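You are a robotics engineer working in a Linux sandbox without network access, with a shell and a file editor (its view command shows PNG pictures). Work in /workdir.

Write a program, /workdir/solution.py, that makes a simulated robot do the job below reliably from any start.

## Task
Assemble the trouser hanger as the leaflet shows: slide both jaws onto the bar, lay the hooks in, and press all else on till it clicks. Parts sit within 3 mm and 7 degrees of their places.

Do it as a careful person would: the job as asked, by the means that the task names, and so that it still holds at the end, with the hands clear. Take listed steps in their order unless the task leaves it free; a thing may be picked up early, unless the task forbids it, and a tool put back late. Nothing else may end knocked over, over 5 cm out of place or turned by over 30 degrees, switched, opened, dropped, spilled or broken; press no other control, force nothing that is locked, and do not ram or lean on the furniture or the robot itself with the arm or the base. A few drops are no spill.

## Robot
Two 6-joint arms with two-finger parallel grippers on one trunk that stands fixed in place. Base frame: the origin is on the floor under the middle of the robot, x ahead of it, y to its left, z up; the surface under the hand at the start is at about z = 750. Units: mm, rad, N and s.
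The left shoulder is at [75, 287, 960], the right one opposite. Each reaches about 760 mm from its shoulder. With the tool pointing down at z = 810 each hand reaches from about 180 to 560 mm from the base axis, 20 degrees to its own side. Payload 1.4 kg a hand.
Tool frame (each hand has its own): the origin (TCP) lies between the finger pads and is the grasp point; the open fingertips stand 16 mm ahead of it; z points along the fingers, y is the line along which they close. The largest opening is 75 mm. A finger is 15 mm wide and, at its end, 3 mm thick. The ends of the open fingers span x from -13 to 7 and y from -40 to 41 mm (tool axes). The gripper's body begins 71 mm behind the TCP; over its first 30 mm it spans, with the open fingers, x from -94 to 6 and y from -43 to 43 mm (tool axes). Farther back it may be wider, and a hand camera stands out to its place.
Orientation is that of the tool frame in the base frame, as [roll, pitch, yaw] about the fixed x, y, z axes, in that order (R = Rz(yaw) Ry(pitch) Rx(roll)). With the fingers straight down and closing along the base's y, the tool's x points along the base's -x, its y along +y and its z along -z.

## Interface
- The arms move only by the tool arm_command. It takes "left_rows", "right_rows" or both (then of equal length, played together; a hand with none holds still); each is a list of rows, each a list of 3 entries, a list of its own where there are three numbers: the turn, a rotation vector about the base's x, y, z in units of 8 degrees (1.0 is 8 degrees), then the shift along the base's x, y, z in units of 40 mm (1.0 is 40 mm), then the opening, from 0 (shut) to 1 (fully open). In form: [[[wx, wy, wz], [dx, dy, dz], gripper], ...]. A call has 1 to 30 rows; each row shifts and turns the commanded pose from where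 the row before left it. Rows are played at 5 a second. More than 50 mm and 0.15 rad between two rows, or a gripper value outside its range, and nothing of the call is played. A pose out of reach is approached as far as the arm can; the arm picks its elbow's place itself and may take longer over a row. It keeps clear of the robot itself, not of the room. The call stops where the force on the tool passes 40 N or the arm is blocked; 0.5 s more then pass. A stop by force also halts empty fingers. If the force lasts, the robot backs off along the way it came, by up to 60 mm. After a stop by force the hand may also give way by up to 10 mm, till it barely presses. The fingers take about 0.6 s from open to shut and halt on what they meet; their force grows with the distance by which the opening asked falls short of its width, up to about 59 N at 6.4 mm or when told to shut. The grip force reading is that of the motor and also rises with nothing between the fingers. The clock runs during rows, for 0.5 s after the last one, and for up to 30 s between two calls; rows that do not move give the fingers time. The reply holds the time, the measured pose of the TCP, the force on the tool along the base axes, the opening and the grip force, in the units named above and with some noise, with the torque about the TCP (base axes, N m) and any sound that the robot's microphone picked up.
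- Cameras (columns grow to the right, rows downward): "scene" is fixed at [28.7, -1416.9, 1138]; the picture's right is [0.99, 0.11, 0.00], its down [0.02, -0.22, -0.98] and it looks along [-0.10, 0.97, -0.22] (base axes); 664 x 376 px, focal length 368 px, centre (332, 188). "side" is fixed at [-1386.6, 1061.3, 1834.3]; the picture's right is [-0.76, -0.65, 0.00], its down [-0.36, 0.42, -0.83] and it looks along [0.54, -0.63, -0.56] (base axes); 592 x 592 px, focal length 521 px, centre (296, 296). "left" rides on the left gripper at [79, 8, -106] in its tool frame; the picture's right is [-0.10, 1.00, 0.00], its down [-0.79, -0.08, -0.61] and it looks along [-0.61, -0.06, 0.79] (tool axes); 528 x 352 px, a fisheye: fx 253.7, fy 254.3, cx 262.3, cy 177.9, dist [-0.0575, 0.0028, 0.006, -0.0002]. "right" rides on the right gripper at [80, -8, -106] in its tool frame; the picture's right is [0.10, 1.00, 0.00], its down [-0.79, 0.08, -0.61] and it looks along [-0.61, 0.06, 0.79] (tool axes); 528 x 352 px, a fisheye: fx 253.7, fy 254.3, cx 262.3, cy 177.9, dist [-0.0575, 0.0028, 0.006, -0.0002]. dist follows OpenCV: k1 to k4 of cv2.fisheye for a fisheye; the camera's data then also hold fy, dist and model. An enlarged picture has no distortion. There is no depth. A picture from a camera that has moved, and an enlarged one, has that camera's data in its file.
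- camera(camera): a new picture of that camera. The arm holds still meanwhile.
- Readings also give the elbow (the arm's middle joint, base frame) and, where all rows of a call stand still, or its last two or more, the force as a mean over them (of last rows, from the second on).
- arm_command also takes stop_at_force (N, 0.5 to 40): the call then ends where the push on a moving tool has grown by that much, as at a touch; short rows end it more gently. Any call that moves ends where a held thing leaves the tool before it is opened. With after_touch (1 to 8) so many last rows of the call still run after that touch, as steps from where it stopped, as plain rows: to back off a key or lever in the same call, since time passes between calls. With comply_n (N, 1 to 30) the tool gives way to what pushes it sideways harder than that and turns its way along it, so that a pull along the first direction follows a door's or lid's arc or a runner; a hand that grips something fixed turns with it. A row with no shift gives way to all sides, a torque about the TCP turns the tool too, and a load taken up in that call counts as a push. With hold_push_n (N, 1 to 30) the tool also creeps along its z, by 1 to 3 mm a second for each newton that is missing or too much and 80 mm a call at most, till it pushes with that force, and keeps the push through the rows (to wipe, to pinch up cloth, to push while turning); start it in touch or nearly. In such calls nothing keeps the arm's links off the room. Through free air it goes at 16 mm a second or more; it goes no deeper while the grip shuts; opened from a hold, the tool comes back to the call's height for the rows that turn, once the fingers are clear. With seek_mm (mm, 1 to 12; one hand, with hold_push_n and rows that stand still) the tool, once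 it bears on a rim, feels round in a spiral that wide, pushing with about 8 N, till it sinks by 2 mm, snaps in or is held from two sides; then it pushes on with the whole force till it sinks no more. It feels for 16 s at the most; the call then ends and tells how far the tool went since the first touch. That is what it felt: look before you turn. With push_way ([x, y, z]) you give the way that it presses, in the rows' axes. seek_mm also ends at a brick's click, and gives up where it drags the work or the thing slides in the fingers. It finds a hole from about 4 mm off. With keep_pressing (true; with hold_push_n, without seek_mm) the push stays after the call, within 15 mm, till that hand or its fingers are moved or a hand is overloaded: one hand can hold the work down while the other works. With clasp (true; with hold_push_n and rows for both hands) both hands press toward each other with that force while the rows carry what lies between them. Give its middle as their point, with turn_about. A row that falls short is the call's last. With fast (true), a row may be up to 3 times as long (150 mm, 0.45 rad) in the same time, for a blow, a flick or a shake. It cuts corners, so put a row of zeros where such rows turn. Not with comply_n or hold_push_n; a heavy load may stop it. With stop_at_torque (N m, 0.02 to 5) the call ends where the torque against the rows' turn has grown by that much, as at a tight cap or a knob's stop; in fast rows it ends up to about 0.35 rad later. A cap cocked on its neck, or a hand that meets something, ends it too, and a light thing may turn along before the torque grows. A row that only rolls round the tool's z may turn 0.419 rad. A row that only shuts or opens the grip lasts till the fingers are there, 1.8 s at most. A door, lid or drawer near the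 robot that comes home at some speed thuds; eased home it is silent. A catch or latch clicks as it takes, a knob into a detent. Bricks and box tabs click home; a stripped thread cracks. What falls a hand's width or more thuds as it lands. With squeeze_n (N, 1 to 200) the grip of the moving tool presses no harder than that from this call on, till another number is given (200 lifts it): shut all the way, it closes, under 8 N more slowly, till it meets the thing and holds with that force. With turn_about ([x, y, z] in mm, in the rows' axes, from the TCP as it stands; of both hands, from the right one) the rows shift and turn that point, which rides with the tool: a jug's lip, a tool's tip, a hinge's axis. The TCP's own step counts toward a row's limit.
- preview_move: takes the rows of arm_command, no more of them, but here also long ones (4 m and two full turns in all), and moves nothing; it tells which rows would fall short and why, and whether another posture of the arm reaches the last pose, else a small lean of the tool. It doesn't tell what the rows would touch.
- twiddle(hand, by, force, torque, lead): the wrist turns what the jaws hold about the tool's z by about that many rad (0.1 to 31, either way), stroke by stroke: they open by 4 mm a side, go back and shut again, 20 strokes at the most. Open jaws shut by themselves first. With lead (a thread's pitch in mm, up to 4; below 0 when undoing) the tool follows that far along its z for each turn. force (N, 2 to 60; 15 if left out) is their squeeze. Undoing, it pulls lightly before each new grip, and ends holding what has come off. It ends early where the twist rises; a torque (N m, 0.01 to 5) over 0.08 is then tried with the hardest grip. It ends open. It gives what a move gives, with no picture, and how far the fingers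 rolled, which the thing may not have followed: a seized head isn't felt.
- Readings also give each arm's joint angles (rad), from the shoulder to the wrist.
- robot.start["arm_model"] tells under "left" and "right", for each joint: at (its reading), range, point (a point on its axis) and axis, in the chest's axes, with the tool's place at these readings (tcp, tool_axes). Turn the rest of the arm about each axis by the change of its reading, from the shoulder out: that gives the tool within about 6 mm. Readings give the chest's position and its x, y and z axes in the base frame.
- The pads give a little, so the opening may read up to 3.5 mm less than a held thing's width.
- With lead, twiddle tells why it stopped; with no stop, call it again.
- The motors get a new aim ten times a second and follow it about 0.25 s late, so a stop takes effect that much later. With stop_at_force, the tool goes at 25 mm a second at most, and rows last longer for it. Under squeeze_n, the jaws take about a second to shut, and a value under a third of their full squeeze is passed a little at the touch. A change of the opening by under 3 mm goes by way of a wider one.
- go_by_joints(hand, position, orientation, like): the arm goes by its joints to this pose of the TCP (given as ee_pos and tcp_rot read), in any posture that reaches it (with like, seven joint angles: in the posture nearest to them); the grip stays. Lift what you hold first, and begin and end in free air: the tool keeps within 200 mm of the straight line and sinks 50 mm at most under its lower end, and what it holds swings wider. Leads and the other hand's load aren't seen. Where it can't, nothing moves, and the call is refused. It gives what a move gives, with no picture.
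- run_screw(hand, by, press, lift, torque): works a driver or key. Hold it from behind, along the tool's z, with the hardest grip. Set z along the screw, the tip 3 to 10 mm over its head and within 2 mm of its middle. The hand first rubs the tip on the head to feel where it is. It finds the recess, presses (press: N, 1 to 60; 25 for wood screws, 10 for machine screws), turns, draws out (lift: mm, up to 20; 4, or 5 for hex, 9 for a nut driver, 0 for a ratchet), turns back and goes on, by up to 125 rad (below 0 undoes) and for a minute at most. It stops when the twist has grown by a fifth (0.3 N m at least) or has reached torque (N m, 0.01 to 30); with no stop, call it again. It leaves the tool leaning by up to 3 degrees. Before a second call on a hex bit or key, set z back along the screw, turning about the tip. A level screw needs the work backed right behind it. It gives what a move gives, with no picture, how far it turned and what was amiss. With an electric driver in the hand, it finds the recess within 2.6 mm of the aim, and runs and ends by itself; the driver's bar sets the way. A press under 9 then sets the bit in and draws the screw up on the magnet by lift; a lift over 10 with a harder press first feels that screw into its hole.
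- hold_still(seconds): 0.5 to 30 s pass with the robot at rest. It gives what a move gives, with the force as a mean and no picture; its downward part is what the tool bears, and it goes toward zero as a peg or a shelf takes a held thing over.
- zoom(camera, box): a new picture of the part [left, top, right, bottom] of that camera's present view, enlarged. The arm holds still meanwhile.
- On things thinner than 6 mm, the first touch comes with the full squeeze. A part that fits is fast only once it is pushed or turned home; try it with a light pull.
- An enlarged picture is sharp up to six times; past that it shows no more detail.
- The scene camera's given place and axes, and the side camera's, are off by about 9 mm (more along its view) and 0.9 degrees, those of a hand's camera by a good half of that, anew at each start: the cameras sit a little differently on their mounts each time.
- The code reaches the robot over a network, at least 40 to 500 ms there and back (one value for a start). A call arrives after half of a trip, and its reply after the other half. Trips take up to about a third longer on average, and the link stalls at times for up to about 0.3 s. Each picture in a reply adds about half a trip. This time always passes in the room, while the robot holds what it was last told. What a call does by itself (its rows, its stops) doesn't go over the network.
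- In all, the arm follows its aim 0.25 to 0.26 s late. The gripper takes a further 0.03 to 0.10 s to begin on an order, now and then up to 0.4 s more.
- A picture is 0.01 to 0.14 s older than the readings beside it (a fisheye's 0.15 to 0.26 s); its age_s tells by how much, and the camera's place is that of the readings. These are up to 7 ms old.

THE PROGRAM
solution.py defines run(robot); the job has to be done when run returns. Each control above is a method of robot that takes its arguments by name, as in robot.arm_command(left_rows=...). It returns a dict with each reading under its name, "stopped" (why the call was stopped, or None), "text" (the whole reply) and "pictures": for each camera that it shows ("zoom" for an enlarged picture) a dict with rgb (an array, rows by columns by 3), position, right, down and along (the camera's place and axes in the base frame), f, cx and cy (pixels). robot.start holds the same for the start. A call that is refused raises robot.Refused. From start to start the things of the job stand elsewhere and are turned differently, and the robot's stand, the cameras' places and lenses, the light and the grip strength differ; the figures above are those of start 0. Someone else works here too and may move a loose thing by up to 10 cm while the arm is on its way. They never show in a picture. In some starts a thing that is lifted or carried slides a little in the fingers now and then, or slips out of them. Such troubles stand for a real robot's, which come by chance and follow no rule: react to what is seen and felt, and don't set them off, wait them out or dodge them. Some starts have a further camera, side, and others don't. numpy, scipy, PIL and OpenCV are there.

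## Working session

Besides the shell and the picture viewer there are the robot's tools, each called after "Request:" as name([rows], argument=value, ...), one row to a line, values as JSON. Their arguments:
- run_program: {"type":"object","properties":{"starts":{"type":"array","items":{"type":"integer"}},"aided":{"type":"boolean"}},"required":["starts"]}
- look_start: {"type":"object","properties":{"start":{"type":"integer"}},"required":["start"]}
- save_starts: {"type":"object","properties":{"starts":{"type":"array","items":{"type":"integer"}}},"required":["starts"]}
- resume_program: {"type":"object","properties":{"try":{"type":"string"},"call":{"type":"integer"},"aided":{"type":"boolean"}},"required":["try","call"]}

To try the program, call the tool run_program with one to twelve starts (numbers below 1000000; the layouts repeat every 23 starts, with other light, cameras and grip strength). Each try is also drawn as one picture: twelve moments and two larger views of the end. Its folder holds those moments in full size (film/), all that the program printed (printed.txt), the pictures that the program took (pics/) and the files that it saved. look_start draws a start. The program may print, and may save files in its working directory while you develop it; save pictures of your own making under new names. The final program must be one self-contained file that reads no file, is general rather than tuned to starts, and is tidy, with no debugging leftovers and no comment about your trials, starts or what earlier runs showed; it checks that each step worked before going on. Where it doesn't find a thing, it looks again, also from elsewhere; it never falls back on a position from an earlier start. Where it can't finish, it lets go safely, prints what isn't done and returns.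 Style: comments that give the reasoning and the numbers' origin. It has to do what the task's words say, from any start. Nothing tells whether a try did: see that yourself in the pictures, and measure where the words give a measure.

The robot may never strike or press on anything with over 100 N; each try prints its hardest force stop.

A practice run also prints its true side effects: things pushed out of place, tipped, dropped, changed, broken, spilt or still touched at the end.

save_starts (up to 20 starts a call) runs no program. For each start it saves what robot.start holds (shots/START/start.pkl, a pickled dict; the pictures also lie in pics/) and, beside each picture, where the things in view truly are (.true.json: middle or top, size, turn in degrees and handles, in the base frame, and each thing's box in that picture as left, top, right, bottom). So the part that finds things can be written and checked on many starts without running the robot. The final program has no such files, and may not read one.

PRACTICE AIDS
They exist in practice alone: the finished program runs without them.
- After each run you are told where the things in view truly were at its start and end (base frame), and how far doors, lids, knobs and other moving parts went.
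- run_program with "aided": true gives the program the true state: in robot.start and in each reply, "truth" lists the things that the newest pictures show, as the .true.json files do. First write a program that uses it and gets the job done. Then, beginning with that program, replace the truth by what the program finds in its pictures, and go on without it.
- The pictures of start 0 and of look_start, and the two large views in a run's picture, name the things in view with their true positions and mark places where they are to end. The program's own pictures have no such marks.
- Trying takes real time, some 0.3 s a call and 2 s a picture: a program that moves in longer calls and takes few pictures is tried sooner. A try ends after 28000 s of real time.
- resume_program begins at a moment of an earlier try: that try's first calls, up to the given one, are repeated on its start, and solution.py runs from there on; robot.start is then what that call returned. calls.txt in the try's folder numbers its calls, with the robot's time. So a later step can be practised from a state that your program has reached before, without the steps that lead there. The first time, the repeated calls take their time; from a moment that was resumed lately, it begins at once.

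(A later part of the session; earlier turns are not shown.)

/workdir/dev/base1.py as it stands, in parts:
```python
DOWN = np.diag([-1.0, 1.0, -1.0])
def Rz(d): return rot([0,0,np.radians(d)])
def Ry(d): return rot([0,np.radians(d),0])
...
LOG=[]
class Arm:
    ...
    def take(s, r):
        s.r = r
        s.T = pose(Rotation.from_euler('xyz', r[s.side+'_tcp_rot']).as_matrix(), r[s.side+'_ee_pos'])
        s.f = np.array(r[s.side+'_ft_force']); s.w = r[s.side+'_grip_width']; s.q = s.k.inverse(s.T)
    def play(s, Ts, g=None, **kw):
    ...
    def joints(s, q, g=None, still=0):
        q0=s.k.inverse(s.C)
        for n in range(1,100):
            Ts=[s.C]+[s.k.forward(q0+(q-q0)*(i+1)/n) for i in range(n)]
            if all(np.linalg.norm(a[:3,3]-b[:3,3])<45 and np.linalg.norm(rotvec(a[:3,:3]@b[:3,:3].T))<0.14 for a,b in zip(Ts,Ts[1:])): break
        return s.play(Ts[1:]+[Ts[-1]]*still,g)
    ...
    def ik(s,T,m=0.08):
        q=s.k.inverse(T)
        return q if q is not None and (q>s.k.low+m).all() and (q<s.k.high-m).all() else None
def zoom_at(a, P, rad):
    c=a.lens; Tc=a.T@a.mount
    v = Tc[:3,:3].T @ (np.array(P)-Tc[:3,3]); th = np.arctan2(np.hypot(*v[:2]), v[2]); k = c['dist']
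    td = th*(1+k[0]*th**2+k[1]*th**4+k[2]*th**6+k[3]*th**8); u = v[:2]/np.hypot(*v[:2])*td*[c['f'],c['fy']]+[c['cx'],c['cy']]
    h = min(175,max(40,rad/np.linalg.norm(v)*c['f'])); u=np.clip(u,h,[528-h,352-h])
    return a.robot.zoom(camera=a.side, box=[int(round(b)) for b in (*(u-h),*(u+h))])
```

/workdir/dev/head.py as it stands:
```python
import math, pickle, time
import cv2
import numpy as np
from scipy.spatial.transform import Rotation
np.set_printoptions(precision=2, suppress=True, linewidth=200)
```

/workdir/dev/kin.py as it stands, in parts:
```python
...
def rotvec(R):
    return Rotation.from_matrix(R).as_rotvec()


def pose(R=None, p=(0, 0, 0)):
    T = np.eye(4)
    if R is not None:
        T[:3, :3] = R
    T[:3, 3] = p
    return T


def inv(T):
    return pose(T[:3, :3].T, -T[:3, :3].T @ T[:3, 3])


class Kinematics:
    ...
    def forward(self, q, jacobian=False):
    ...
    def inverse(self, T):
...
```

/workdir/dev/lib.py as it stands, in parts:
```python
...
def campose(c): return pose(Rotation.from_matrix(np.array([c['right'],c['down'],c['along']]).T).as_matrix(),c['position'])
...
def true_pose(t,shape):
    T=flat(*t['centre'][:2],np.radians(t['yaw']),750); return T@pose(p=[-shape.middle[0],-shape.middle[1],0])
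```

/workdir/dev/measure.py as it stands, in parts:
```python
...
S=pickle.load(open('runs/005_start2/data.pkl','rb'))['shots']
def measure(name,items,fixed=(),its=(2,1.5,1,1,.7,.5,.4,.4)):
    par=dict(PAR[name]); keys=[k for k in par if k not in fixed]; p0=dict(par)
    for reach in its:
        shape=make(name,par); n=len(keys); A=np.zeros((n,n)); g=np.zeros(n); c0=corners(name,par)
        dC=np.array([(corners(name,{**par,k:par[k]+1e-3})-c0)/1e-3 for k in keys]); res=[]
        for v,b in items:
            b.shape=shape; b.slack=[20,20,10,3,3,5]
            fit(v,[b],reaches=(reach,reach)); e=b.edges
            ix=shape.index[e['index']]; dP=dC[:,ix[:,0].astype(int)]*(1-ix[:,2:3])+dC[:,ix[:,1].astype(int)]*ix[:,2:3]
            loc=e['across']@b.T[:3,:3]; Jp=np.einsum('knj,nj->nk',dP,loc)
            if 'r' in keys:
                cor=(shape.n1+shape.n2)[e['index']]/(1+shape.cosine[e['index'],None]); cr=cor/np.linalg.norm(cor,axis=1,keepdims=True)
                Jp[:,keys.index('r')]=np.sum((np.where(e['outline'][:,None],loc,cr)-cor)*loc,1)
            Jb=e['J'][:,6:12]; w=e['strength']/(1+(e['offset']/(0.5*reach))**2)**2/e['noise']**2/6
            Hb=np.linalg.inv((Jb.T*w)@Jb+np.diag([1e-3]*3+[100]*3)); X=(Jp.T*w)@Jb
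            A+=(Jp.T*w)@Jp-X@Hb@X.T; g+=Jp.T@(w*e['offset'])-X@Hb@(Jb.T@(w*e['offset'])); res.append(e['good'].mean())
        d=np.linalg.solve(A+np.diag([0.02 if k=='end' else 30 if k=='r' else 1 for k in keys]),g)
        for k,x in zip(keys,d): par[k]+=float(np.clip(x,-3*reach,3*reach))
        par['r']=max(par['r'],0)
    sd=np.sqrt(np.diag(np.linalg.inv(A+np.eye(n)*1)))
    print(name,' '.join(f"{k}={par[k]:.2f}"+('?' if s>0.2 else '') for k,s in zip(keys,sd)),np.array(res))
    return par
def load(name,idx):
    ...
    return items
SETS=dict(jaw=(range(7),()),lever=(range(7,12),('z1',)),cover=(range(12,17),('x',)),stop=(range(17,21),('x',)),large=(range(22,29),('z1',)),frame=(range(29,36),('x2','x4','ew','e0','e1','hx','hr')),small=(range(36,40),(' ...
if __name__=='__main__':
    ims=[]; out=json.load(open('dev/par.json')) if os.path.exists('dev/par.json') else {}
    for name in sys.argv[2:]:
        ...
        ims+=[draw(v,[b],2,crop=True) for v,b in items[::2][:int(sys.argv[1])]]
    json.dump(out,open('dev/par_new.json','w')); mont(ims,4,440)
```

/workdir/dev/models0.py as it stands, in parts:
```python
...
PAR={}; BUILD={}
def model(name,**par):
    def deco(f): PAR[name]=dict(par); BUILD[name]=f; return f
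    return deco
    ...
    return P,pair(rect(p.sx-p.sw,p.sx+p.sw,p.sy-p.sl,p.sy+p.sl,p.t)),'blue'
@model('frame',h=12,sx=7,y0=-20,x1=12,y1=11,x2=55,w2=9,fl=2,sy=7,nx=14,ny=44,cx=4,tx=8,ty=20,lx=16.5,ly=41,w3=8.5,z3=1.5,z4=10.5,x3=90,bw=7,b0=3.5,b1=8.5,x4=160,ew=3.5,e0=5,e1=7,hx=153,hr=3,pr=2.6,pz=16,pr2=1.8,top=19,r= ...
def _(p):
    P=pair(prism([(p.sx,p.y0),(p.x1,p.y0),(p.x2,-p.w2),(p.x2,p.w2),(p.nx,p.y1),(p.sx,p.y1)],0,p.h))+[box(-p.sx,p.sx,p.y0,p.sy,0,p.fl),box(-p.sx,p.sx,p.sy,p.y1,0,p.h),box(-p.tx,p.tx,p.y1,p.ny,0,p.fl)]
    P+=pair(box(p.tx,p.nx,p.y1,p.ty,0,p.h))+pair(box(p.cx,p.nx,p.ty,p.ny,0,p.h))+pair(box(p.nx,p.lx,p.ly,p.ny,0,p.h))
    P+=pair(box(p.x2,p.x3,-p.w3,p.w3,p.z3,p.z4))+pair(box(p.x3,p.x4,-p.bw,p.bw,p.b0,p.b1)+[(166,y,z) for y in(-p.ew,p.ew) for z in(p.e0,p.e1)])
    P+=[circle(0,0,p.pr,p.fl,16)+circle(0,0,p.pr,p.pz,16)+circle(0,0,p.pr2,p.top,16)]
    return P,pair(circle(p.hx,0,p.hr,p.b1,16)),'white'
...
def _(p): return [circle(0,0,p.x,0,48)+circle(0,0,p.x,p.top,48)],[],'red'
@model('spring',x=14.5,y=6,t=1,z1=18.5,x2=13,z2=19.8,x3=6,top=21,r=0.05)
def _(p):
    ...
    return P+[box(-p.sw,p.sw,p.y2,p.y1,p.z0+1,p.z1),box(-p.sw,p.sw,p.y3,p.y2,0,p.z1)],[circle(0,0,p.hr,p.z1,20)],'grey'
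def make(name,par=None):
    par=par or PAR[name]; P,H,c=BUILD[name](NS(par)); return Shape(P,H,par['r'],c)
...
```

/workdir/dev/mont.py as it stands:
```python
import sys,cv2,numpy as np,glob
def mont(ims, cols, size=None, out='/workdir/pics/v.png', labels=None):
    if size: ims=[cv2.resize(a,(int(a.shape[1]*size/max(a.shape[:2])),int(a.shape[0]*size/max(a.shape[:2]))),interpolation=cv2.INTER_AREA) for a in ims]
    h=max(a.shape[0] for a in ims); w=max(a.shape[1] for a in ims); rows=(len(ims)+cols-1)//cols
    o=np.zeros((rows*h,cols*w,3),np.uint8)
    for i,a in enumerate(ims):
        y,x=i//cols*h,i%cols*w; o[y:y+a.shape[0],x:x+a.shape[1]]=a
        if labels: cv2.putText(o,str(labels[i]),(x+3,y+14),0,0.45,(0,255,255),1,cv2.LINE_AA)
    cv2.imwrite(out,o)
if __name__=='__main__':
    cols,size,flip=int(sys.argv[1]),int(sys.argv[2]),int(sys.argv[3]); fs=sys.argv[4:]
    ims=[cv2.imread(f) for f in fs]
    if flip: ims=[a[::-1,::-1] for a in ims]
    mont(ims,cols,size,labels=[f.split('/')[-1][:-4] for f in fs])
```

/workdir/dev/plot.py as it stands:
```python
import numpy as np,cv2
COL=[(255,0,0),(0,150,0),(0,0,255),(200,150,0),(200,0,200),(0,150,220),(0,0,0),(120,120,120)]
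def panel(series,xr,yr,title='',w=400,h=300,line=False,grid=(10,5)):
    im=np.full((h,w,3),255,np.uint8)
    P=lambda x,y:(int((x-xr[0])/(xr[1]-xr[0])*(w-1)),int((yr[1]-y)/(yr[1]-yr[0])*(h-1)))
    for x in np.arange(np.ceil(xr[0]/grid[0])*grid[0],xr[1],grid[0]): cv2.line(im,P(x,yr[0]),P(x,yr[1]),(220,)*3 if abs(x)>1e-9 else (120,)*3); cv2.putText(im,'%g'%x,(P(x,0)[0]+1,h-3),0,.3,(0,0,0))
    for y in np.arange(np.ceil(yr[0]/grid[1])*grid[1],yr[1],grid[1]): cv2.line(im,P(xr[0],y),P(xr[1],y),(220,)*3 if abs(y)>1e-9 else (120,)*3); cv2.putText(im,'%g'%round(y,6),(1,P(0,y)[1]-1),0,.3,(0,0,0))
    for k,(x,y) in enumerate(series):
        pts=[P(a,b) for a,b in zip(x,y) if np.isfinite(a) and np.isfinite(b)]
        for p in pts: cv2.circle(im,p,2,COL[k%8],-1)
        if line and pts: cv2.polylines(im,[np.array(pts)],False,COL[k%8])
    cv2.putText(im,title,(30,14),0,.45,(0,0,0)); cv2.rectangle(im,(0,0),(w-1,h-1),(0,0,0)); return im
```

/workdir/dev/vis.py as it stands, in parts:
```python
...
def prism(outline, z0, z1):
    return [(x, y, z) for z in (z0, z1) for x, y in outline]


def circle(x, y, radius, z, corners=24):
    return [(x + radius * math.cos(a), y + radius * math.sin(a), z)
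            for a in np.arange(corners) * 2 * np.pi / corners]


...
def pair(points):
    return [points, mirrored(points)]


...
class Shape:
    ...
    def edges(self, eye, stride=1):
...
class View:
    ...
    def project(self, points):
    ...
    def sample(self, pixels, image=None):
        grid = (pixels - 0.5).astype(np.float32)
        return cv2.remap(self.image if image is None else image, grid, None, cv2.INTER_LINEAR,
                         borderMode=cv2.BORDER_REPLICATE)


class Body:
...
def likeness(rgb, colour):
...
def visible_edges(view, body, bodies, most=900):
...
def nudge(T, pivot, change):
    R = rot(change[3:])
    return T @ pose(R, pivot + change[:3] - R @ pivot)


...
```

View /workdir/pics/v.png

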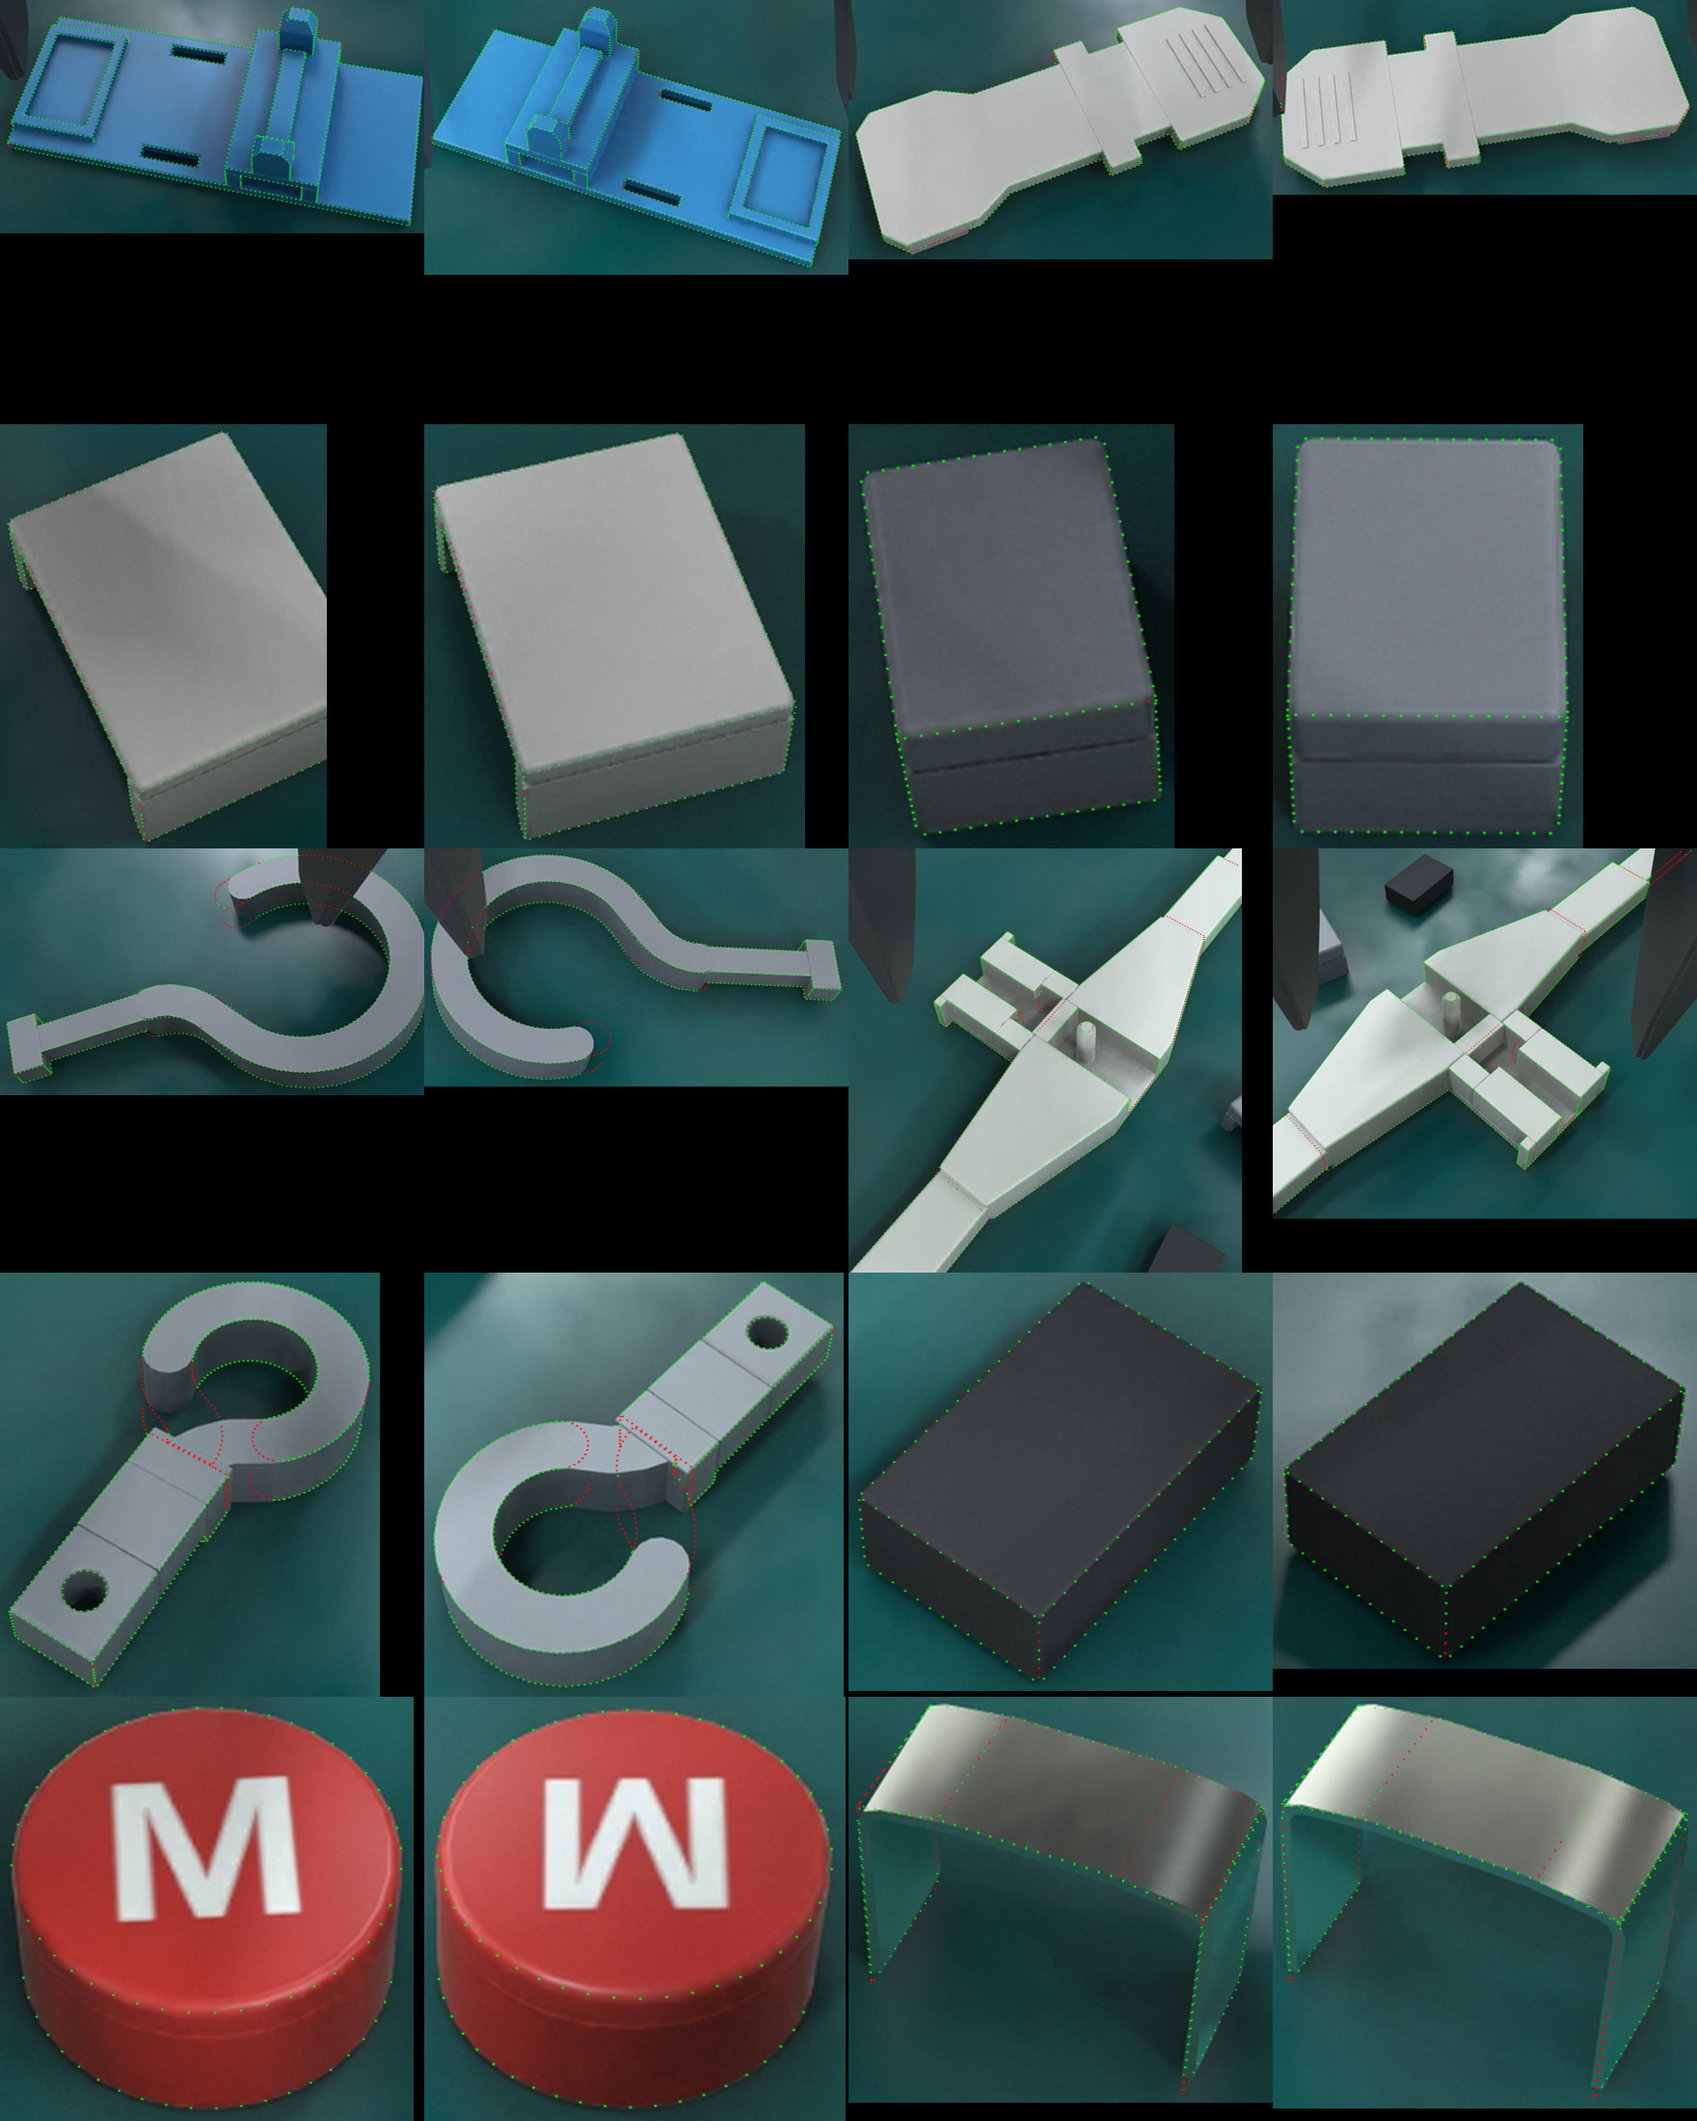

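```bash
cd /workdir; python3 - <<'EOF'
import json,re
p=json.load(open('dev/par_new.json'))
for k in('large','small','spring','pad','stop'): p.pop(k)
p['frame']={k:v*0.966 for k,v in p['frame'].items()}; p['frame'].update(x2=52,x4=160,hx=153,hr=2.6,x3=90,ew=3)
json.dump(p,open('dev/par.json','w'))
s=open('dev/models0.py').read()
a=s.index("@model('spring'"); b=s.index("def make(")
s=s[:a]+'''@model('spring',x=14.3,y=6,t=1.2,z1=18.6,x2=13.2,z2=19.7,x3=6.8,z3=20.7,top=21,r=0.0)
def _(p):
    o=[(p.x,0),(p.x,p.z1),(p.x2,p.z2),(p.x3,p.z3),(0,p.top)]; i=[(p.x-p.t,0),(p.x-p.t,p.z1-.5),(p.x2-.5,p.z2-p.t+.05),(p.x3-.1,p.z3-p.t),(0,p.top-p.t)]
    return sum((pair([(x,y,z) for x,z in o[k:k+2]+i[k:k+2] for y in(-p.y,p.y)]) for k in range(4)),[]),[],'any'
def band(line,w,z1):
    line=np.array(line,float); t=np.gradient(line,axis=0); t/=np.linalg.norm(t,axis=1,keepdims=True); n=t[:,::-1]*[1,-1]*w/2
    P=[prism([*(line+n)[k:k+2],*(line-n)[k:k+2]],0,z1) for k in range(len(line)-1)]
    return P+[circle(*c,w/2,0,16)+circle(*c,w/2,z1,16) for c in line[[0,-1]]]
def arc(y,R,a0,a1,n): return [(R*math.cos(a),y+R*math.sin(a)) for a in np.radians(np.linspace(a0,a1,n))]
@model('large',R=24,w=8,cy=87.5,end=195,z1=10,sw=3.5,hw=7,h0=13.4,h1=20.4,z0=3.8,yb=48,a1=0.6,a2=2.7,a3=6.2,a4=11,a5=16.3,r=0.0)
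def _(p):
    line=[(0,p.yb),(p.a1,52.5),(p.a2,57),(p.a3,61.5),(p.a4,65.7),(p.a5,70)]+arc(p.cy,p.R,-33,p.end,20)
    return band(line,p.w,p.z1)+[box(-p.sw,p.sw,p.h1,p.yb,p.z0,p.z1),box(-p.hw,p.hw,p.h0,p.h1,p.z0,p.z1)],[],'grey'
@model('small',R=14,w=8,cy=-46,end=390,z1=11.6,sw=7,y1=8,y2=-21,y3=-27,z0=3.4,hr=3.1,a0=0,a1=-3,a2=-7.5,r=0.0)
def _(p):
    line=[(p.a0,-26),(p.a1,-30),(p.a2,-34)]+arc(p.cy,p.R,142,p.end,16)
    return band(line,p.w,p.z1)+[box(-p.sw,p.sw,p.y2,p.y1,p.z0,p.z1),box(-p.sw,p.sw,p.y3,p.y2,0,p.z1)],[circle(0,0,p.hr,p.z1,20)],'grey'
'''+s[b:]
open('dev/models0.py','w').write(s)
s=open('dev/measure.py').read()
s=s.replace("range(22,29),('z1',)","range(22,29),('R','r')").replace("range(36,40),('z1',)","range(36,40),('R','r')").replace("('x2','x4'","('x3','x4'").replace("range(55,58),('x',)","range(55,58),('x','t','r','x3','y')").replace("range(41,48),('x',)","range(41,48),('x','r')").replace("(2,1.5,1,1,.7,.5,.4,.4)","(1,1,1,.7,.7,.5,.5,.4,.4)").replace("mont(ims,4,440)","mont(ims,4,400)")
open('dev/measure.py','w').write(s)
EOF
python3 dev/measure.py 2 large small frame spring; cp dev/par_new.json dev/par.json
```

```text
large w=8.16 cy=86.79 end=194.96 z1=10.46 sw=3.47 hw=6.96 h0=13.30 h1=20.93 z0=3.78 yb=49.36? a1=0.08 a2=1.78 a3=5.53 a4=11.52? a5=17.15 [0.91 0.92 0.91 0.9  0.94 0.96 0.97]
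   size [ 56.08 101.53  10.46]
small w=8.12 cy=-45.96 end=390.73? z1=10.97 sw=6.94 y1=7.90 y2=-20.63 y3=-27.92 z0=2.59 hr=3.10 a0=0.09 a1=-2.05 a2=-7.23 [0.9  0.91 0.92 0.77]
   size [36.04 71.86 10.97]
frame h=11.82 sx=7.35 y0=-20.01 x1=14.08 y1=12.97 x2=51.87 w2=8.03 fl=2.35 sy=8.33 nx=14.09 ny=44.07 cx=3.86 tx=7.33 ty=20.58? lx=17.01 ly=41.14 w3=8.03 z3=2.29 z4=9.72 bw=6.04 b0=3.57 b1=8.53 pr=2.51? pz=15.46? pr2=1.74 top=19.08 r=0.28 [0.87 0.89 0.88 0.87 0.93 0.92 0.92]
   size [332.    64.07  19.08]
spring z1=17.41? x2=13.58 z2=19.48? z3=20.84? top=20.82? [0.97 0.93 0.96]
   size [28.6  12.   20.84]
```

View /workdir/pics/v.png

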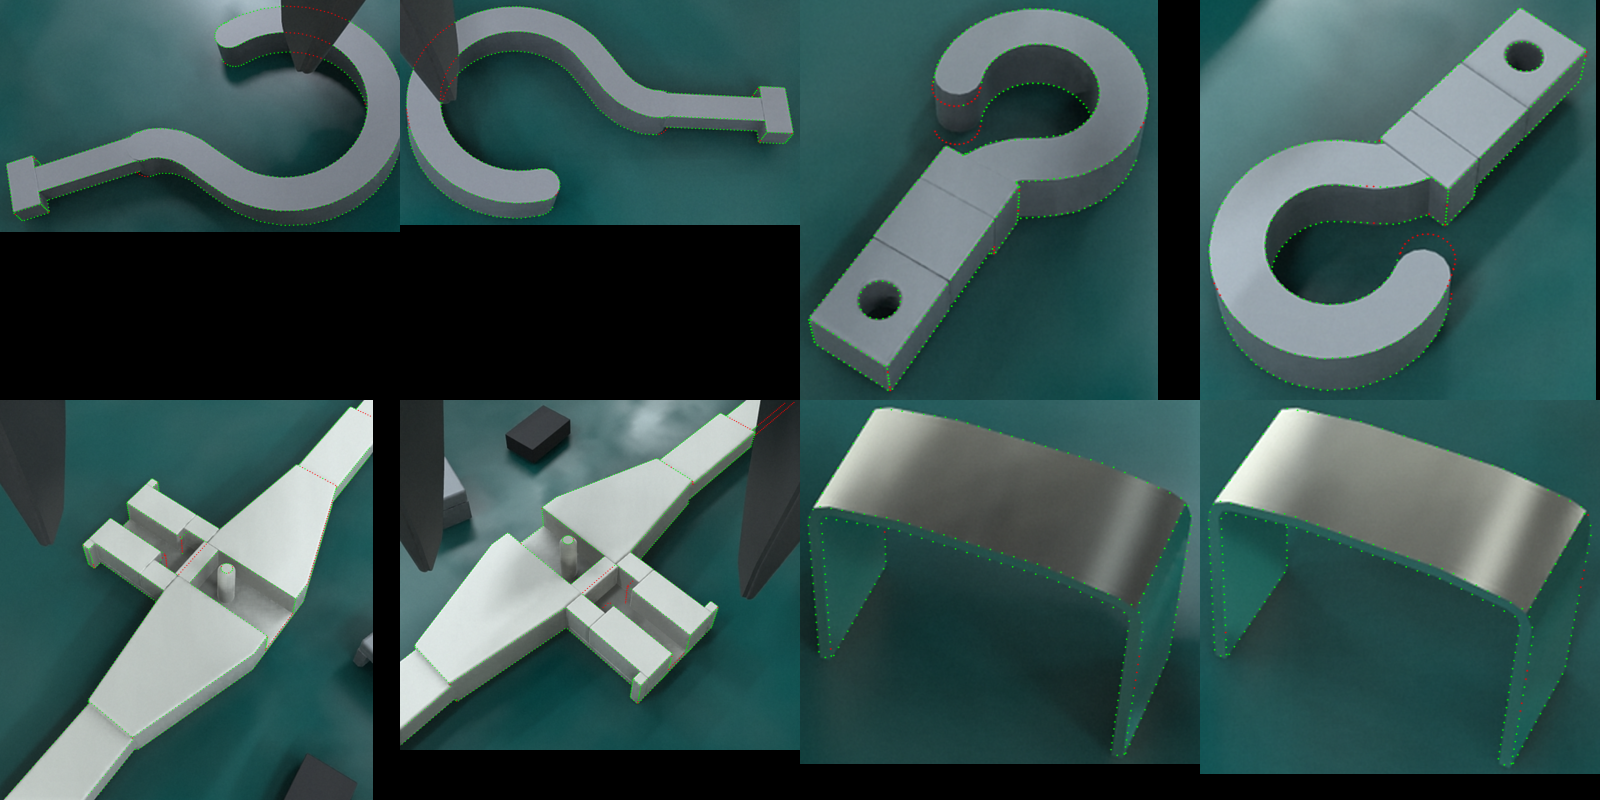

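```bash
cd /workdir; python3 - <<'EOF'
import json
p=json.load(open('dev/par.json')); p['small']['end']=380; p['frame']['yw']=12.2; json.dump(p,open('dev/par.json','w'))
s=open('dev/models0.py').read().replace("sy=7,nx=14","sy=7,yw=12,nx=14").replace("box(-p.sx,p.sx,p.sy,p.y1,0,p.h),box(-p.tx,p.tx,p.y1,p.ny,0,p.fl)","box(-p.sx,p.sx,p.sy,p.yw,0,p.h),box(-p.tx,p.tx,p.yw,p.ny,0,p.fl)"); open('dev/models0.py','w').write(s)
EOF
python3 dev/measure.py 2 small frame; cp dev/par_new.json dev/par.json
cat >> dev/lib.py <<'EOF'
KIND={'white hanger frame':'frame','large grey hook':'large','small grey hook':'small','blue hanger jaw':'jaw','white neck cover':'cover','red size button':'button','black grip pad':'pad','white hanger lever':'lever','wide steel spring':'spring','grey end stop':'stop'}
def truth_of(s):
    T={}
    for f in glob.glob(f'/workdir/shots/{s}/pics/*.true.json'):
        for t in json.load(open(f))['things']:
            if t['name'] in KIND: T[(t['name'],tuple(t['centre']))]=t
    return list(T.values())
def loadpic(f):
    c=json.load(open(f[:-4]+'.json')); c['rgb']=cv2.imread(f)[:,:,::-1].copy(); return c
EOF
cat > dev/wide.py <<'EOF'
exec(open('/workdir/dev/lib.py').read())
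st=pickle.load(open('shots/2/start.pkl','rb')); SH={k:make(k) for k in PAR}; tr=truth_of(2)
out=[]; ims=[]
for f in sorted(glob.glob('runs/004_start2/pics/*left.png')+glob.glob('runs/004_start2/pics/*right.png')):
    side=f.split('_')[-1][:-4]; c=loadpic(f); v=View(c,campose(c)); T0=v.T.copy()
    B=[Body(SH[KIND[t['name']]],true_pose(t,SH[KIND[t['name']]]),[.4,.4,0,0,0,.3]) for t in tr]
    # coarse: search camera rotation on colour likeness
    E=[visible_edges(v,b,[b],150) for b in B]
    P=np.vstack([e['points'][e['outline']]-1.5*e['across'][e['outline']] for e in E]); Q=np.vstack([e['points'][e['outline']]+2.5*e['across'][e['outline']] for e in E])
    like=cv2.GaussianBlur((np.maximum(likeness(v.image,'white'),likeness(v.image,'blue'))).astype(np.float32),(0,0),1.5)
    from scipy.optimize import differential_evolution
    def cost(x):
        v.T=nudge(T0,np.zeros(3),x); return -(v.sample(v.project(P)[None],like)-v.sample(v.project(Q)[None],like)).mean()
    r=differential_evolution(cost,[(-25,25)]*3+[(-.1,.1)]*3,popsize=10,maxiter=50,seed=0,polish=False); cost(r.x)
    C=fit(v,B,[20,20,20,5,5,5],reaches=(4,3,2,1.5,1,1),focus=v.T[:3,3].copy())
    g=np.concatenate([b.edges['good'] for b in B]); sd=np.sqrt(np.diag(C))[:6]
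    out.append(dict(side=side,read=T0,true=v.T,good=g.mean(),C=C[:6,:6]))
    if len(out)%3==0: print(f[-13:],'%.2f'%g.mean(),v.T[:3,3]-T0[:3,3],np.degrees(rotvec(v.T[:3,:3]@T0[:3,:3].T)),sd[:3],np.degrees(sd[3:]))
pickle.dump(out,open('/tmp/wide.pkl','wb'))
EOF
time python3 dev/wide.py
```

```text
small w=8.14 cy=-46.00 end=379.84? z1=10.93 sw=6.95 y1=7.91 y2=-20.65 y3=-27.94 z0=2.55 hr=3.10 a0=0.11 a1=-2.03 a2=-7.19 [0.97 0.97 0.97 0.79]
   size [35.99 71.97 10.93]
frame h=11.83 sx=7.35 y0=-20.01 x1=14.09 y1=12.97 x2=51.87 w2=8.03 fl=2.35 sy=8.33 yw=14.08 nx=14.09 ny=44.07 cx=3.86 tx=7.33 ty=20.57? lx=17.01 ly=41.15 w3=8.04 z3=2.30 z4=9.72 bw=6.04 b0=3.57 b1=8.53 pr=2.51? pz=15.46? pr2=1.74 top=19.08 r=0.28 [0.89 0.9  0.9  0.89 0.95 0.93 0.94]
   size [332.    64.08  19.08]
/005_left.png 0.49 [ 2.17 -4.01  2.14] [-1.83 -3.4  -2.17] [0.41 0.24 0.24] [0.04 0.08 0.04]
/012_left.png 0.81 [-1.88  5.61  0.55] [ 0.68 -3.89 -1.66] [0.32 0.27 0.23] [0.03 0.05 0.05]
/021_left.png 0.64 [-8.08  0.75  4.3 ] [-0.11 -1.8  -1.54] [2.02 2.11 1.36] [0.67 0.55 0.32]
/030_left.png 0.70 [ -1.05 -10.36   1.48] [-2.63 -2.39 -2.08] [0.47 0.23 0.25] [0.04 0.1  0.04]
/037_left.png 0.63 [ -1.26   2.69 -10.11] [-2.34 -2.84 -1.72] [0.34 0.23 0.24] [0.03 0.07 0.04]
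/046_left.png 0.54 [-0.8  -1.46 -7.27] [-2.21 -2.7  -2.6 ] [0.29 0.36 0.4 ] [0.05 0.06 0.06]
/054_left.png 0.68 [-0.48 -0.79 -1.37] [-0.85 -2.98 -1.85] [0.34 0.33 0.38] [0.03 0.06 0.05]
064_right.png 0.63 [-2.08 -4.4  -4.35] [ 1.66 -0.49  0.83] [0.36 0.26 0.18] [0.04 0.06 0.05]
072_right.png 0.59 [-7.54 -0.28 -6.12] [ 1.74 -1.72  0.8 ] [0.33 0.36 0.3 ] [0.03 0.06 0.05]
081_right.png 0.62 [-6.59  0.52 -1.29] [ 1.43 -1.2   1.73] [0.28 0.33 0.27] [0.05 0.07 0.05]
088_right.png 0.75 [-5.05 -0.54 -4.32] [ 0.86 -1.41  2.16] [0.36 0.35 0.26] [0.03 0.04 0.07]
097_right.png 0.41 [-3.24 -6.1  -3.95] [ 1.54 -1.08  0.96] [0.39 0.31 0.37] [0.05 0.08 0.06]
105_right.png 0.83 [-7.55 -2.17 -5.34] [ 0.82 -2.13  0.9 ] [0.49 0.38 0.31] [0.05 0.13 0.06]
real	0m36.439s
user	0m49.880s
sys	0m0.148s
```

```bash
cd /workdir; python3 - <<'EOF'
import json
p=json.load(open('dev/par.json')); p['frame']['ty']=22.4; json.dump(p,open('dev/par.json','w'))
EOF
python3 dev/measure.py 2 frame; cp dev/par_new.json dev/par.json
cat > dev/armerr.py <<'EOF'
exec(open('/workdir/dev/lib.py').read())
from scipy.optimize import least_squares
st=pickle.load(open('shots/2/start.pkl','rb')); O=pickle.load(open('/tmp/wide.pkl','rb'))
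for side in('left','right'):
    k=Kinematics(st['arm_model'][side],np.array([0,0,960.])); mount=inv(k.tool0)@campose(st['pictures'][side])
    D=[(k.inverse(o['read']@inv(mount)),o['true']) for o in O if o['side']==side and o['good']>0.4 and o['C'][0,0]<1]
    def lever(q):
        T,J=k.forward(q,True); g=T[:3,:3]@[-30,0,-100]; Jg=J[:3]+np.cross(J[3:].T,g).T; return -Jg[2]/400
    for label,sig in (('offs+mount',[.05]*6+[5]*3+[.01]*3+[1e-6]*6+[1e-3]*3+[1e-6]*3),('+sag',[.05]*6+[5]*3+[.01]*3+[.05]*6+[1e-3]*3+[1e-6]*3),('+base',[.05]*6+[5]*3+[.03]*3+[.05]*6+[5]*3+[.01]*3)):
        sig=np.array(sig)
        def res(x):
            r=[]
            for q,T in D:
                P=nudge(np.eye(4),k.points[0],x[18:24])@k.forward(q+x[:6]+x[12:18]*lever(q))@nudge(mount,np.zeros(3),x[6:12]); r.append(np.r_[T[:3,3]-P[:3,3],np.degrees(rotvec(T[:3,:3]@P[:3,:3].T))])
            return np.array(r)
        s=least_squares(lambda u:np.r_[(res(u*sig)/[1,1,1,.25,.25,.25]).ravel(),u],np.zeros(24),loss='soft_l1'); x=s.x*sig
        print(side,len(D),label,'rms',res(x).std(0),'\n  off',np.degrees(x[:6]),'mount',x[6:9],np.degrees(x[9:12]),'sag',np.degrees(x[12:18]),'base',x[18:21],np.degrees(x[21:]))
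EOF
python3 dev/armerr.py
```

```text
frame h=11.83 sx=7.35 y0=-20.01 x1=14.08 y1=12.98 x2=51.87 w2=8.03 fl=2.35 sy=8.33 yw=14.08 nx=14.09 ny=44.07 cx=3.86 tx=7.34 ty=22.35 lx=17.01 ly=41.15 w3=8.04 z3=2.30 z4=9.72 bw=6.04 b0=3.57 b1=8.53 pr=2.51? pz=15.46? pr2=1.74 top=19.08 r=0.28 [0.9  0.92 0.92 0.89 0.96 0.94 0.95]
   size [332.    64.08  19.08]
left 18 offs+mount rms [1.92 4.96 2.88 0.5  0.51 0.38] 
  off [ 1.13 -1.41  3.02 -4.69 -0.04 -1.37] mount [ 3.7   1.83 -3.87] [-0.34  0.51  0.28] sag [-0. -0. -0.  0. -0. -0.] base [-0. -0.  0.] [ 0. -0. -0.]
left 18 +sag rms [2.06 5.07 1.37 0.38 0.52 0.38] 
  off [ 1.02 -3.04  5.86 -3.88 -0.04 -1.48] mount [ 3.19 -0.05 -1.81] [-0.22  0.52  0.3 ] sag [-0.    1.57 -5.95  9.85  1.26 -0.1 ] base [-0. -0.  0.] [ 0. -0. -0.]
left 18 +base rms [1.23 0.63 0.52 0.13 0.4  0.35] 
  off [-0.33  1.12 -0.21 -3.3  -0.77 -2.62] mount [ 3.31 -0.36 -1.23] [-0.28  0.51  0.36] sag [-0.    0.03  0.08  3.5  -0.25 -0.14] base [-13.13  -0.67   1.13] [ 0.12 -1.01  0.01]
right 20 offs+mount rms [1.3  2.13 1.52 0.23 0.19 0.45] 
  off [ 0.01 -1.41  2.37 -2.6  -0.72 -1.16] mount [ 3.13 -3.77 -0.07] [-0.38  0.23  0.02] sag [-0.  0.  0.  0. -0.  0.] base [-0. -0.  0.] [-0. -0.  0.]
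right 20 +sag rms [0.92 2.08 1.08 0.2  0.21 0.45] 
  off [ 0.02 -3.23  2.04 -1.99 -0.74 -1.17] mount [ 3.22 -5.52  1.98] [-0.41  0.19 -0.01] sag [-0.    1.54  0.29  2.74 -0.56 -0.25] base [-0.  0.  0.] [-0. -0. -0.]
right 20 +base rms [0.56 0.74 0.39 0.08 0.11 0.42] 
  off [-0.4  -0.29 -0.13 -1.77 -1.08 -0.9 ] mount [ 1.73 -5.96  1.86] [-0.41  0.61 -0.46] sag [ 0.    0.41  0.97  2.6  -1.35 -0.17] base [-7.1  -0.57  2.31] [-0.17 -0.53 -0.02]
```

```bash
cd /workdir; cat dev/head.py dev/kin.py dev/base1.py > solution.py; cat >> solution.py <<'EOF'
def run(robot):
    rng=np.random.default_rng(0); shots=[]
    things=robot.start['truth']; A={s:Arm(robot,s) for s in('left','right')}
    try:
      for side in ('left','right'):
        a=A[side]; sh=a.k.points[0]
        for g in (1,.66,.33,0):
            a.line(pose(DOWN,[330,sh[1],900]),g=g,still=4)
            for name,z in (('own',robot.zoom(camera=side,box=[140,0,390,250])['pictures']['zoom']),):
                shots.append(dict(name=name,side=side,T=a.T,w=a.w,zoom=z))
        t=min([t for t in things if 'jaw' in t['name']],key=lambda t:np.hypot(t['centre'][0]-sh[0],t['centre'][1]-sh[1])); c=np.array(t['centre'])
        q0=a.ik(pose(DOWN,c+[-15,0,60]))
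        if q0 is None: continue
        a.joints(q0,g=1,still=3)
        def snap(**kw):
            r=zoom_at(a,c,58); T1=a.T; a.take(r); shots.append(dict(name='track',truth=t,side=side,T=a.T,T1=T1,q=a.q,qc=a.k.inverse(a.C),zoom=r['pictures']['zoom'],**kw))
        q0=a.q.copy(); a.joints(q0,still=1); snap(kind='start')
        for d in list(range(6,31,3))+list(range(24,-31,-6))+list(range(-27,10,6)):
            a.joints(q0+np.array([0,0,0,d,d,d])/1000); snap(kind='ramp')
        a.joints(a.q.copy()); snap(kind='start')
        band=np.array([9,25,16,17,13,16])/1000
        for i in range(44):
            q=a.q.copy(); sg=np.where(rng.random(6)<0.5+(q0-q)*10,1,-1) if i%2==0 else sg
            P=sg*band*rng.uniform(1.3,3.0,6)*[0,0,0,1,1,1]
            if i>=32: P=np.array([0,[40,44,48,52,-60,-64][i%6],0,0,0,0])/1000
            a.play([a.k.forward(q+P),a.k.forward(q)]); snap(kind='pulse',A=P)
        a.line(pose(DOWN,[300,sh[1],950]))
      L,R=A['left'],A['right']
      R.joints(R.ik(pose(Rz(80)@Ry(-50)@DOWN,[340,-80,990])))
      for yaw in (0,-45,-90,-135,45):
          L.joints(L.ik(pose(Rz(yaw)@DOWN,[350,50,860])),g=0.6,still=3)
          R.take(L.r); r=zoom_at(R,[350,50,880],65); shots.append(dict(name='other',side='right',T=R.T,TL=L.T,w=L.w,zoom=r['pictures']['zoom']))
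          if yaw in(0,-90): shots.append(dict(name='scene',TL=L.T,zoom=robot.zoom(camera='scene',box=[410,40,560,210])['pictures']['zoom'])); shots.append(dict(name='scene',TL=L.T,zoom=robot.camera(camera='right')['pictures']['right']))
      L.line(pose(DOWN,[300,300,950]))
      R.joints(R.ik(pose(Ry(-40)@DOWN,[560,-180,990])),still=3)
      shots.append(dict(name='leaf',zoom=robot.camera(camera='right')['pictures']['right']))
      shots.append(dict(name='leaf',zoom=robot.zoom(camera='right',box=[170,20,370,220])['pictures']['zoom']))
    finally:
      pickle.dump(dict(shots=shots,log=LOG,start=robot.start),open('data.pkl','wb'))
EOF
```

```text
(no output)
```

Request:
run_program(starts=[2,8], aided=true)

```text
start 2: the program crashed; ended at 12 s after 11 calls; force stops 0; side effects: none; picture: runs/009_start2/film.png
truly, at the start (base frame, mm): white hanger frame middle [407.0, -60.0, 759.0], turned -90.0 degrees; large grey hook middle [559.0, 40.0, 755.0], turned 69.0 degrees; small grey hook middle [275.0, -199.0, 756.0], turned -6.0 degrees; blue hanger jaw middle [436.0, 174.0, 761.0], turned 47.0 degrees; blue hanger jaw middle [433.0, -432.0, 761.0], turned 116.0 degrees; white neck cover middle [292.0, 101.0, 757.0], turned 62.0 degrees; red size button middle [495.0, -180.0, 755.0], turned -161.0 degrees; black grip pad middle [288.0, 251.0, 754.0], turned 130.0 degrees; white hanger lever middle [343.0, 345.0, 754.0], turned 105.0 degrees; wide steel spring middle [563.0, 205.0, 760.0], turned -123.0 degrees; grey end stop middle [342.0, -71.0, 757.0], turned -106.0 degrees; black grip pad middle [341.0, -23.0, 754.0], turned 96.0 degrees; white hanger lever middle [549.0, -89.0, 754.0], turned -178.0 degrees; wide steel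 spring middle [477.0, -342.0, 760.0], turned -27.0 degrees; grey end stop middle [233.0, 77.0, 757.0], turned 131.0 degrees; blue packet middle [325.0, 465.0, 758.0], turned -6.0 degrees
truly, at the end (base frame, mm): white hanger frame middle [407.0, -60.0, 759.0], turned -90.0 degrees; large grey hook middle [559.0, 40.0, 755.0], turned 69.0 degrees; small grey hook middle [275.0, -199.0, 756.0], turned -6.0 degrees; blue hanger jaw middle [436.0, 174.0, 761.0], turned 47.0 degrees; blue hanger jaw middle [433.0, -432.0, 761.0], turned 116.0 degrees; white neck cover middle [292.0, 101.0, 757.0], turned 62.0 degrees; red size button middle [495.0, -180.0, 755.0], turned -161.0 degrees; black grip pad middle [288.0, 251.0, 754.0], turned 130.0 degrees; white hanger lever middle [343.0, 345.0, 754.0], turned 105.0 degrees; wide steel spring middle [563.0, 205.0, 760.0], turned -123.0 degrees; grey end stop middle [342.0, -71.0, 757.0], turned -106.0 degrees; black grip pad middle [341.0, -23.0, 754.0], turned 96.0 degrees; white hanger lever middle [549.0, -89.0, 754.0], turned -178.0 degrees; wide steel spring middle [477.0, -342.0, 760.0], turned -27.0 degrees; grey end stop middle [233.0, 77.0, 757.0], turned 131.0 degrees; yellow packet middle [455.0, 475.0, 758.0], turned 6.0 degrees
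Traceback (most recent call last):
  File "solution.py", line 148, in run
    q0=a.q.copy(); a.joints(q0,still=1); snap(kind='start')
                                         ~~~~^^^^^^^^^^^^^^
  File "solution.py", line 147, in snap
    r=zoom_at(a,c,58); T1=a.T; a.take(r); shots.append(dict(name='track',truth=t,side=side,T=a.T,T1=T1,q=a.q,qc=a.k.inverse(a.C),zoom=r['pictures']['zoom'],**kw))
                               ~~~~~~^^^
  File "solution.py", line 100, in take
    s.T = pose(Rotation.from_euler('xyz', r[s.side+'_tcp_rot']).as_matrix(), r[s.side+'_ee_pos'])
                                          ~^^^^^^^^^^^^^^^^^^^
KeyError: 'left_tcp_rot'

start 8: the program crashed; ended at 12 s after 11 calls; force stops 0; side effects: none; picture: runs/009_start8/film.png
truly, at the start (base frame, mm): white hanger frame middle [457.0, -60.0, 759.0], turned -90.0 degrees; large grey hook middle [612.0, 39.0, 755.0], turned 87.0 degrees; small grey hook middle [629.0, -69.0, 756.0], turned 90.0 degrees; blue hanger jaw middle [484.0, 223.0, 761.0], turned -158.0 degrees; blue hanger jaw middle [340.0, -277.0, 761.0], turned 148.0 degrees; white neck cover middle [376.0, 293.0, 757.0], turned 35.0 degrees; red size button middle [536.0, -96.0, 755.0], turned -100.0 degrees; black grip pad middle [312.0, -59.0, 754.0], turned 136.0 degrees; white hanger lever middle [363.0, 53.0, 754.0], turned -161.0 degrees; wide steel spring middle [594.0, 186.0, 760.0], turned 80.0 degrees; grey end stop middle [496.0, 138.0, 757.0], turned 164.0 degrees; black grip pad middle [563.0, -56.0, 754.0], turned 164.0 degrees; white hanger lever middle [551.0, -245.0, 754.0], turned 3.0 degrees; wide steel spring middle [633.0, -266.0, 760.0], turned 159.0 degrees; grey end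 stop middle [547.0, -150.0, 757.0], turned 69.0 degrees; teal dryer arm middle [375.0, -559.0, 758.0], turned 2.0 degrees
truly, at the end (base frame, mm): white hanger frame middle [457.0, -60.0, 759.0], turned -90.0 degrees; large grey hook middle [612.0, 39.0, 755.0], turned 87.0 degrees; small grey hook middle [629.0, -69.0, 756.0], turned 90.0 degrees; blue hanger jaw middle [484.0, 223.0, 761.0], turned -158.0 degrees; blue hanger jaw middle [340.0, -277.0, 761.0], turned 148.0 degrees; white neck cover middle [376.0, 293.0, 757.0], turned 35.0 degrees; red size button middle [536.0, -96.0, 755.0], turned -100.0 degrees; black grip pad middle [312.0, -59.0, 754.0], turned 136.0 degrees; white hanger lever middle [363.0, 53.0, 754.0], turned -161.0 degrees; wide steel spring middle [594.0, 186.0, 760.0], turned 80.0 degrees; grey end stop middle [496.0, 138.0, 757.0], turned 164.0 degrees; black grip pad middle [563.0, -56.0, 754.0], turned 164.0 degrees; white hanger lever middle [551.0, -245.0, 754.0], turned 3.0 degrees; wide steel spring middle [633.0, -266.0, 760.0], turned 159.0 degrees; grey end stop middle [547.0, -150.0, 757.0], turned 69.0 degrees; teal dryer arm middle [375.0, -559.0, 758.0], turned 2.0 degrees
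Traceback (most recent call last):
  File "solution.py", line 148, in run
    q0=a.q.copy(); a.joints(q0,still=1); snap(kind='start')
                                         ~~~~^^^^^^^^^^^^^^
  File "solution.py", line 147, in snap
    r=zoom_at(a,c,58); T1=a.T; a.take(r); shots.append(dict(name='track',truth=t,side=side,T=a.T,T1=T1,q=a.q,qc=a.k.inverse(a.C),zoom=r['pictures']['zoom'],**kw))
                               ~~~~~~^^^
  File "solution.py", line 100, in take
    s.T = pose(Rotation.from_euler('xyz', r[s.side+'_tcp_rot']).as_matrix(), r[s.side+'_ee_pos'])
                                          ~^^^^^^^^^^^^^^^^^^^
KeyError: 'left_tcp_rot'
```

```bash
cd /workdir; python3 - <<'EOF'
import sys,pickle; sys.path.insert(0,'/workdir/dev'); from mont import mont
S=pickle.load(open('runs/009_start2/data.pkl','rb'))['shots']
sel=[(i,s) for i,s in enumerate(S) if s['name']!='track' and not (s['name']=='own' and (s['side']=='right' or i==1))]
mont([s['zoom']['rgb'][::-1,::-1,::-1] if s['zoom']['position'][1]>-1000 else s['zoom']['rgb'][:,:,::-1] for i,s in sel],5,380,labels=[f"{i} {s['name']} {s.get('w','')}" for i,s in sel])
EOF
```

```text
(no output)
```

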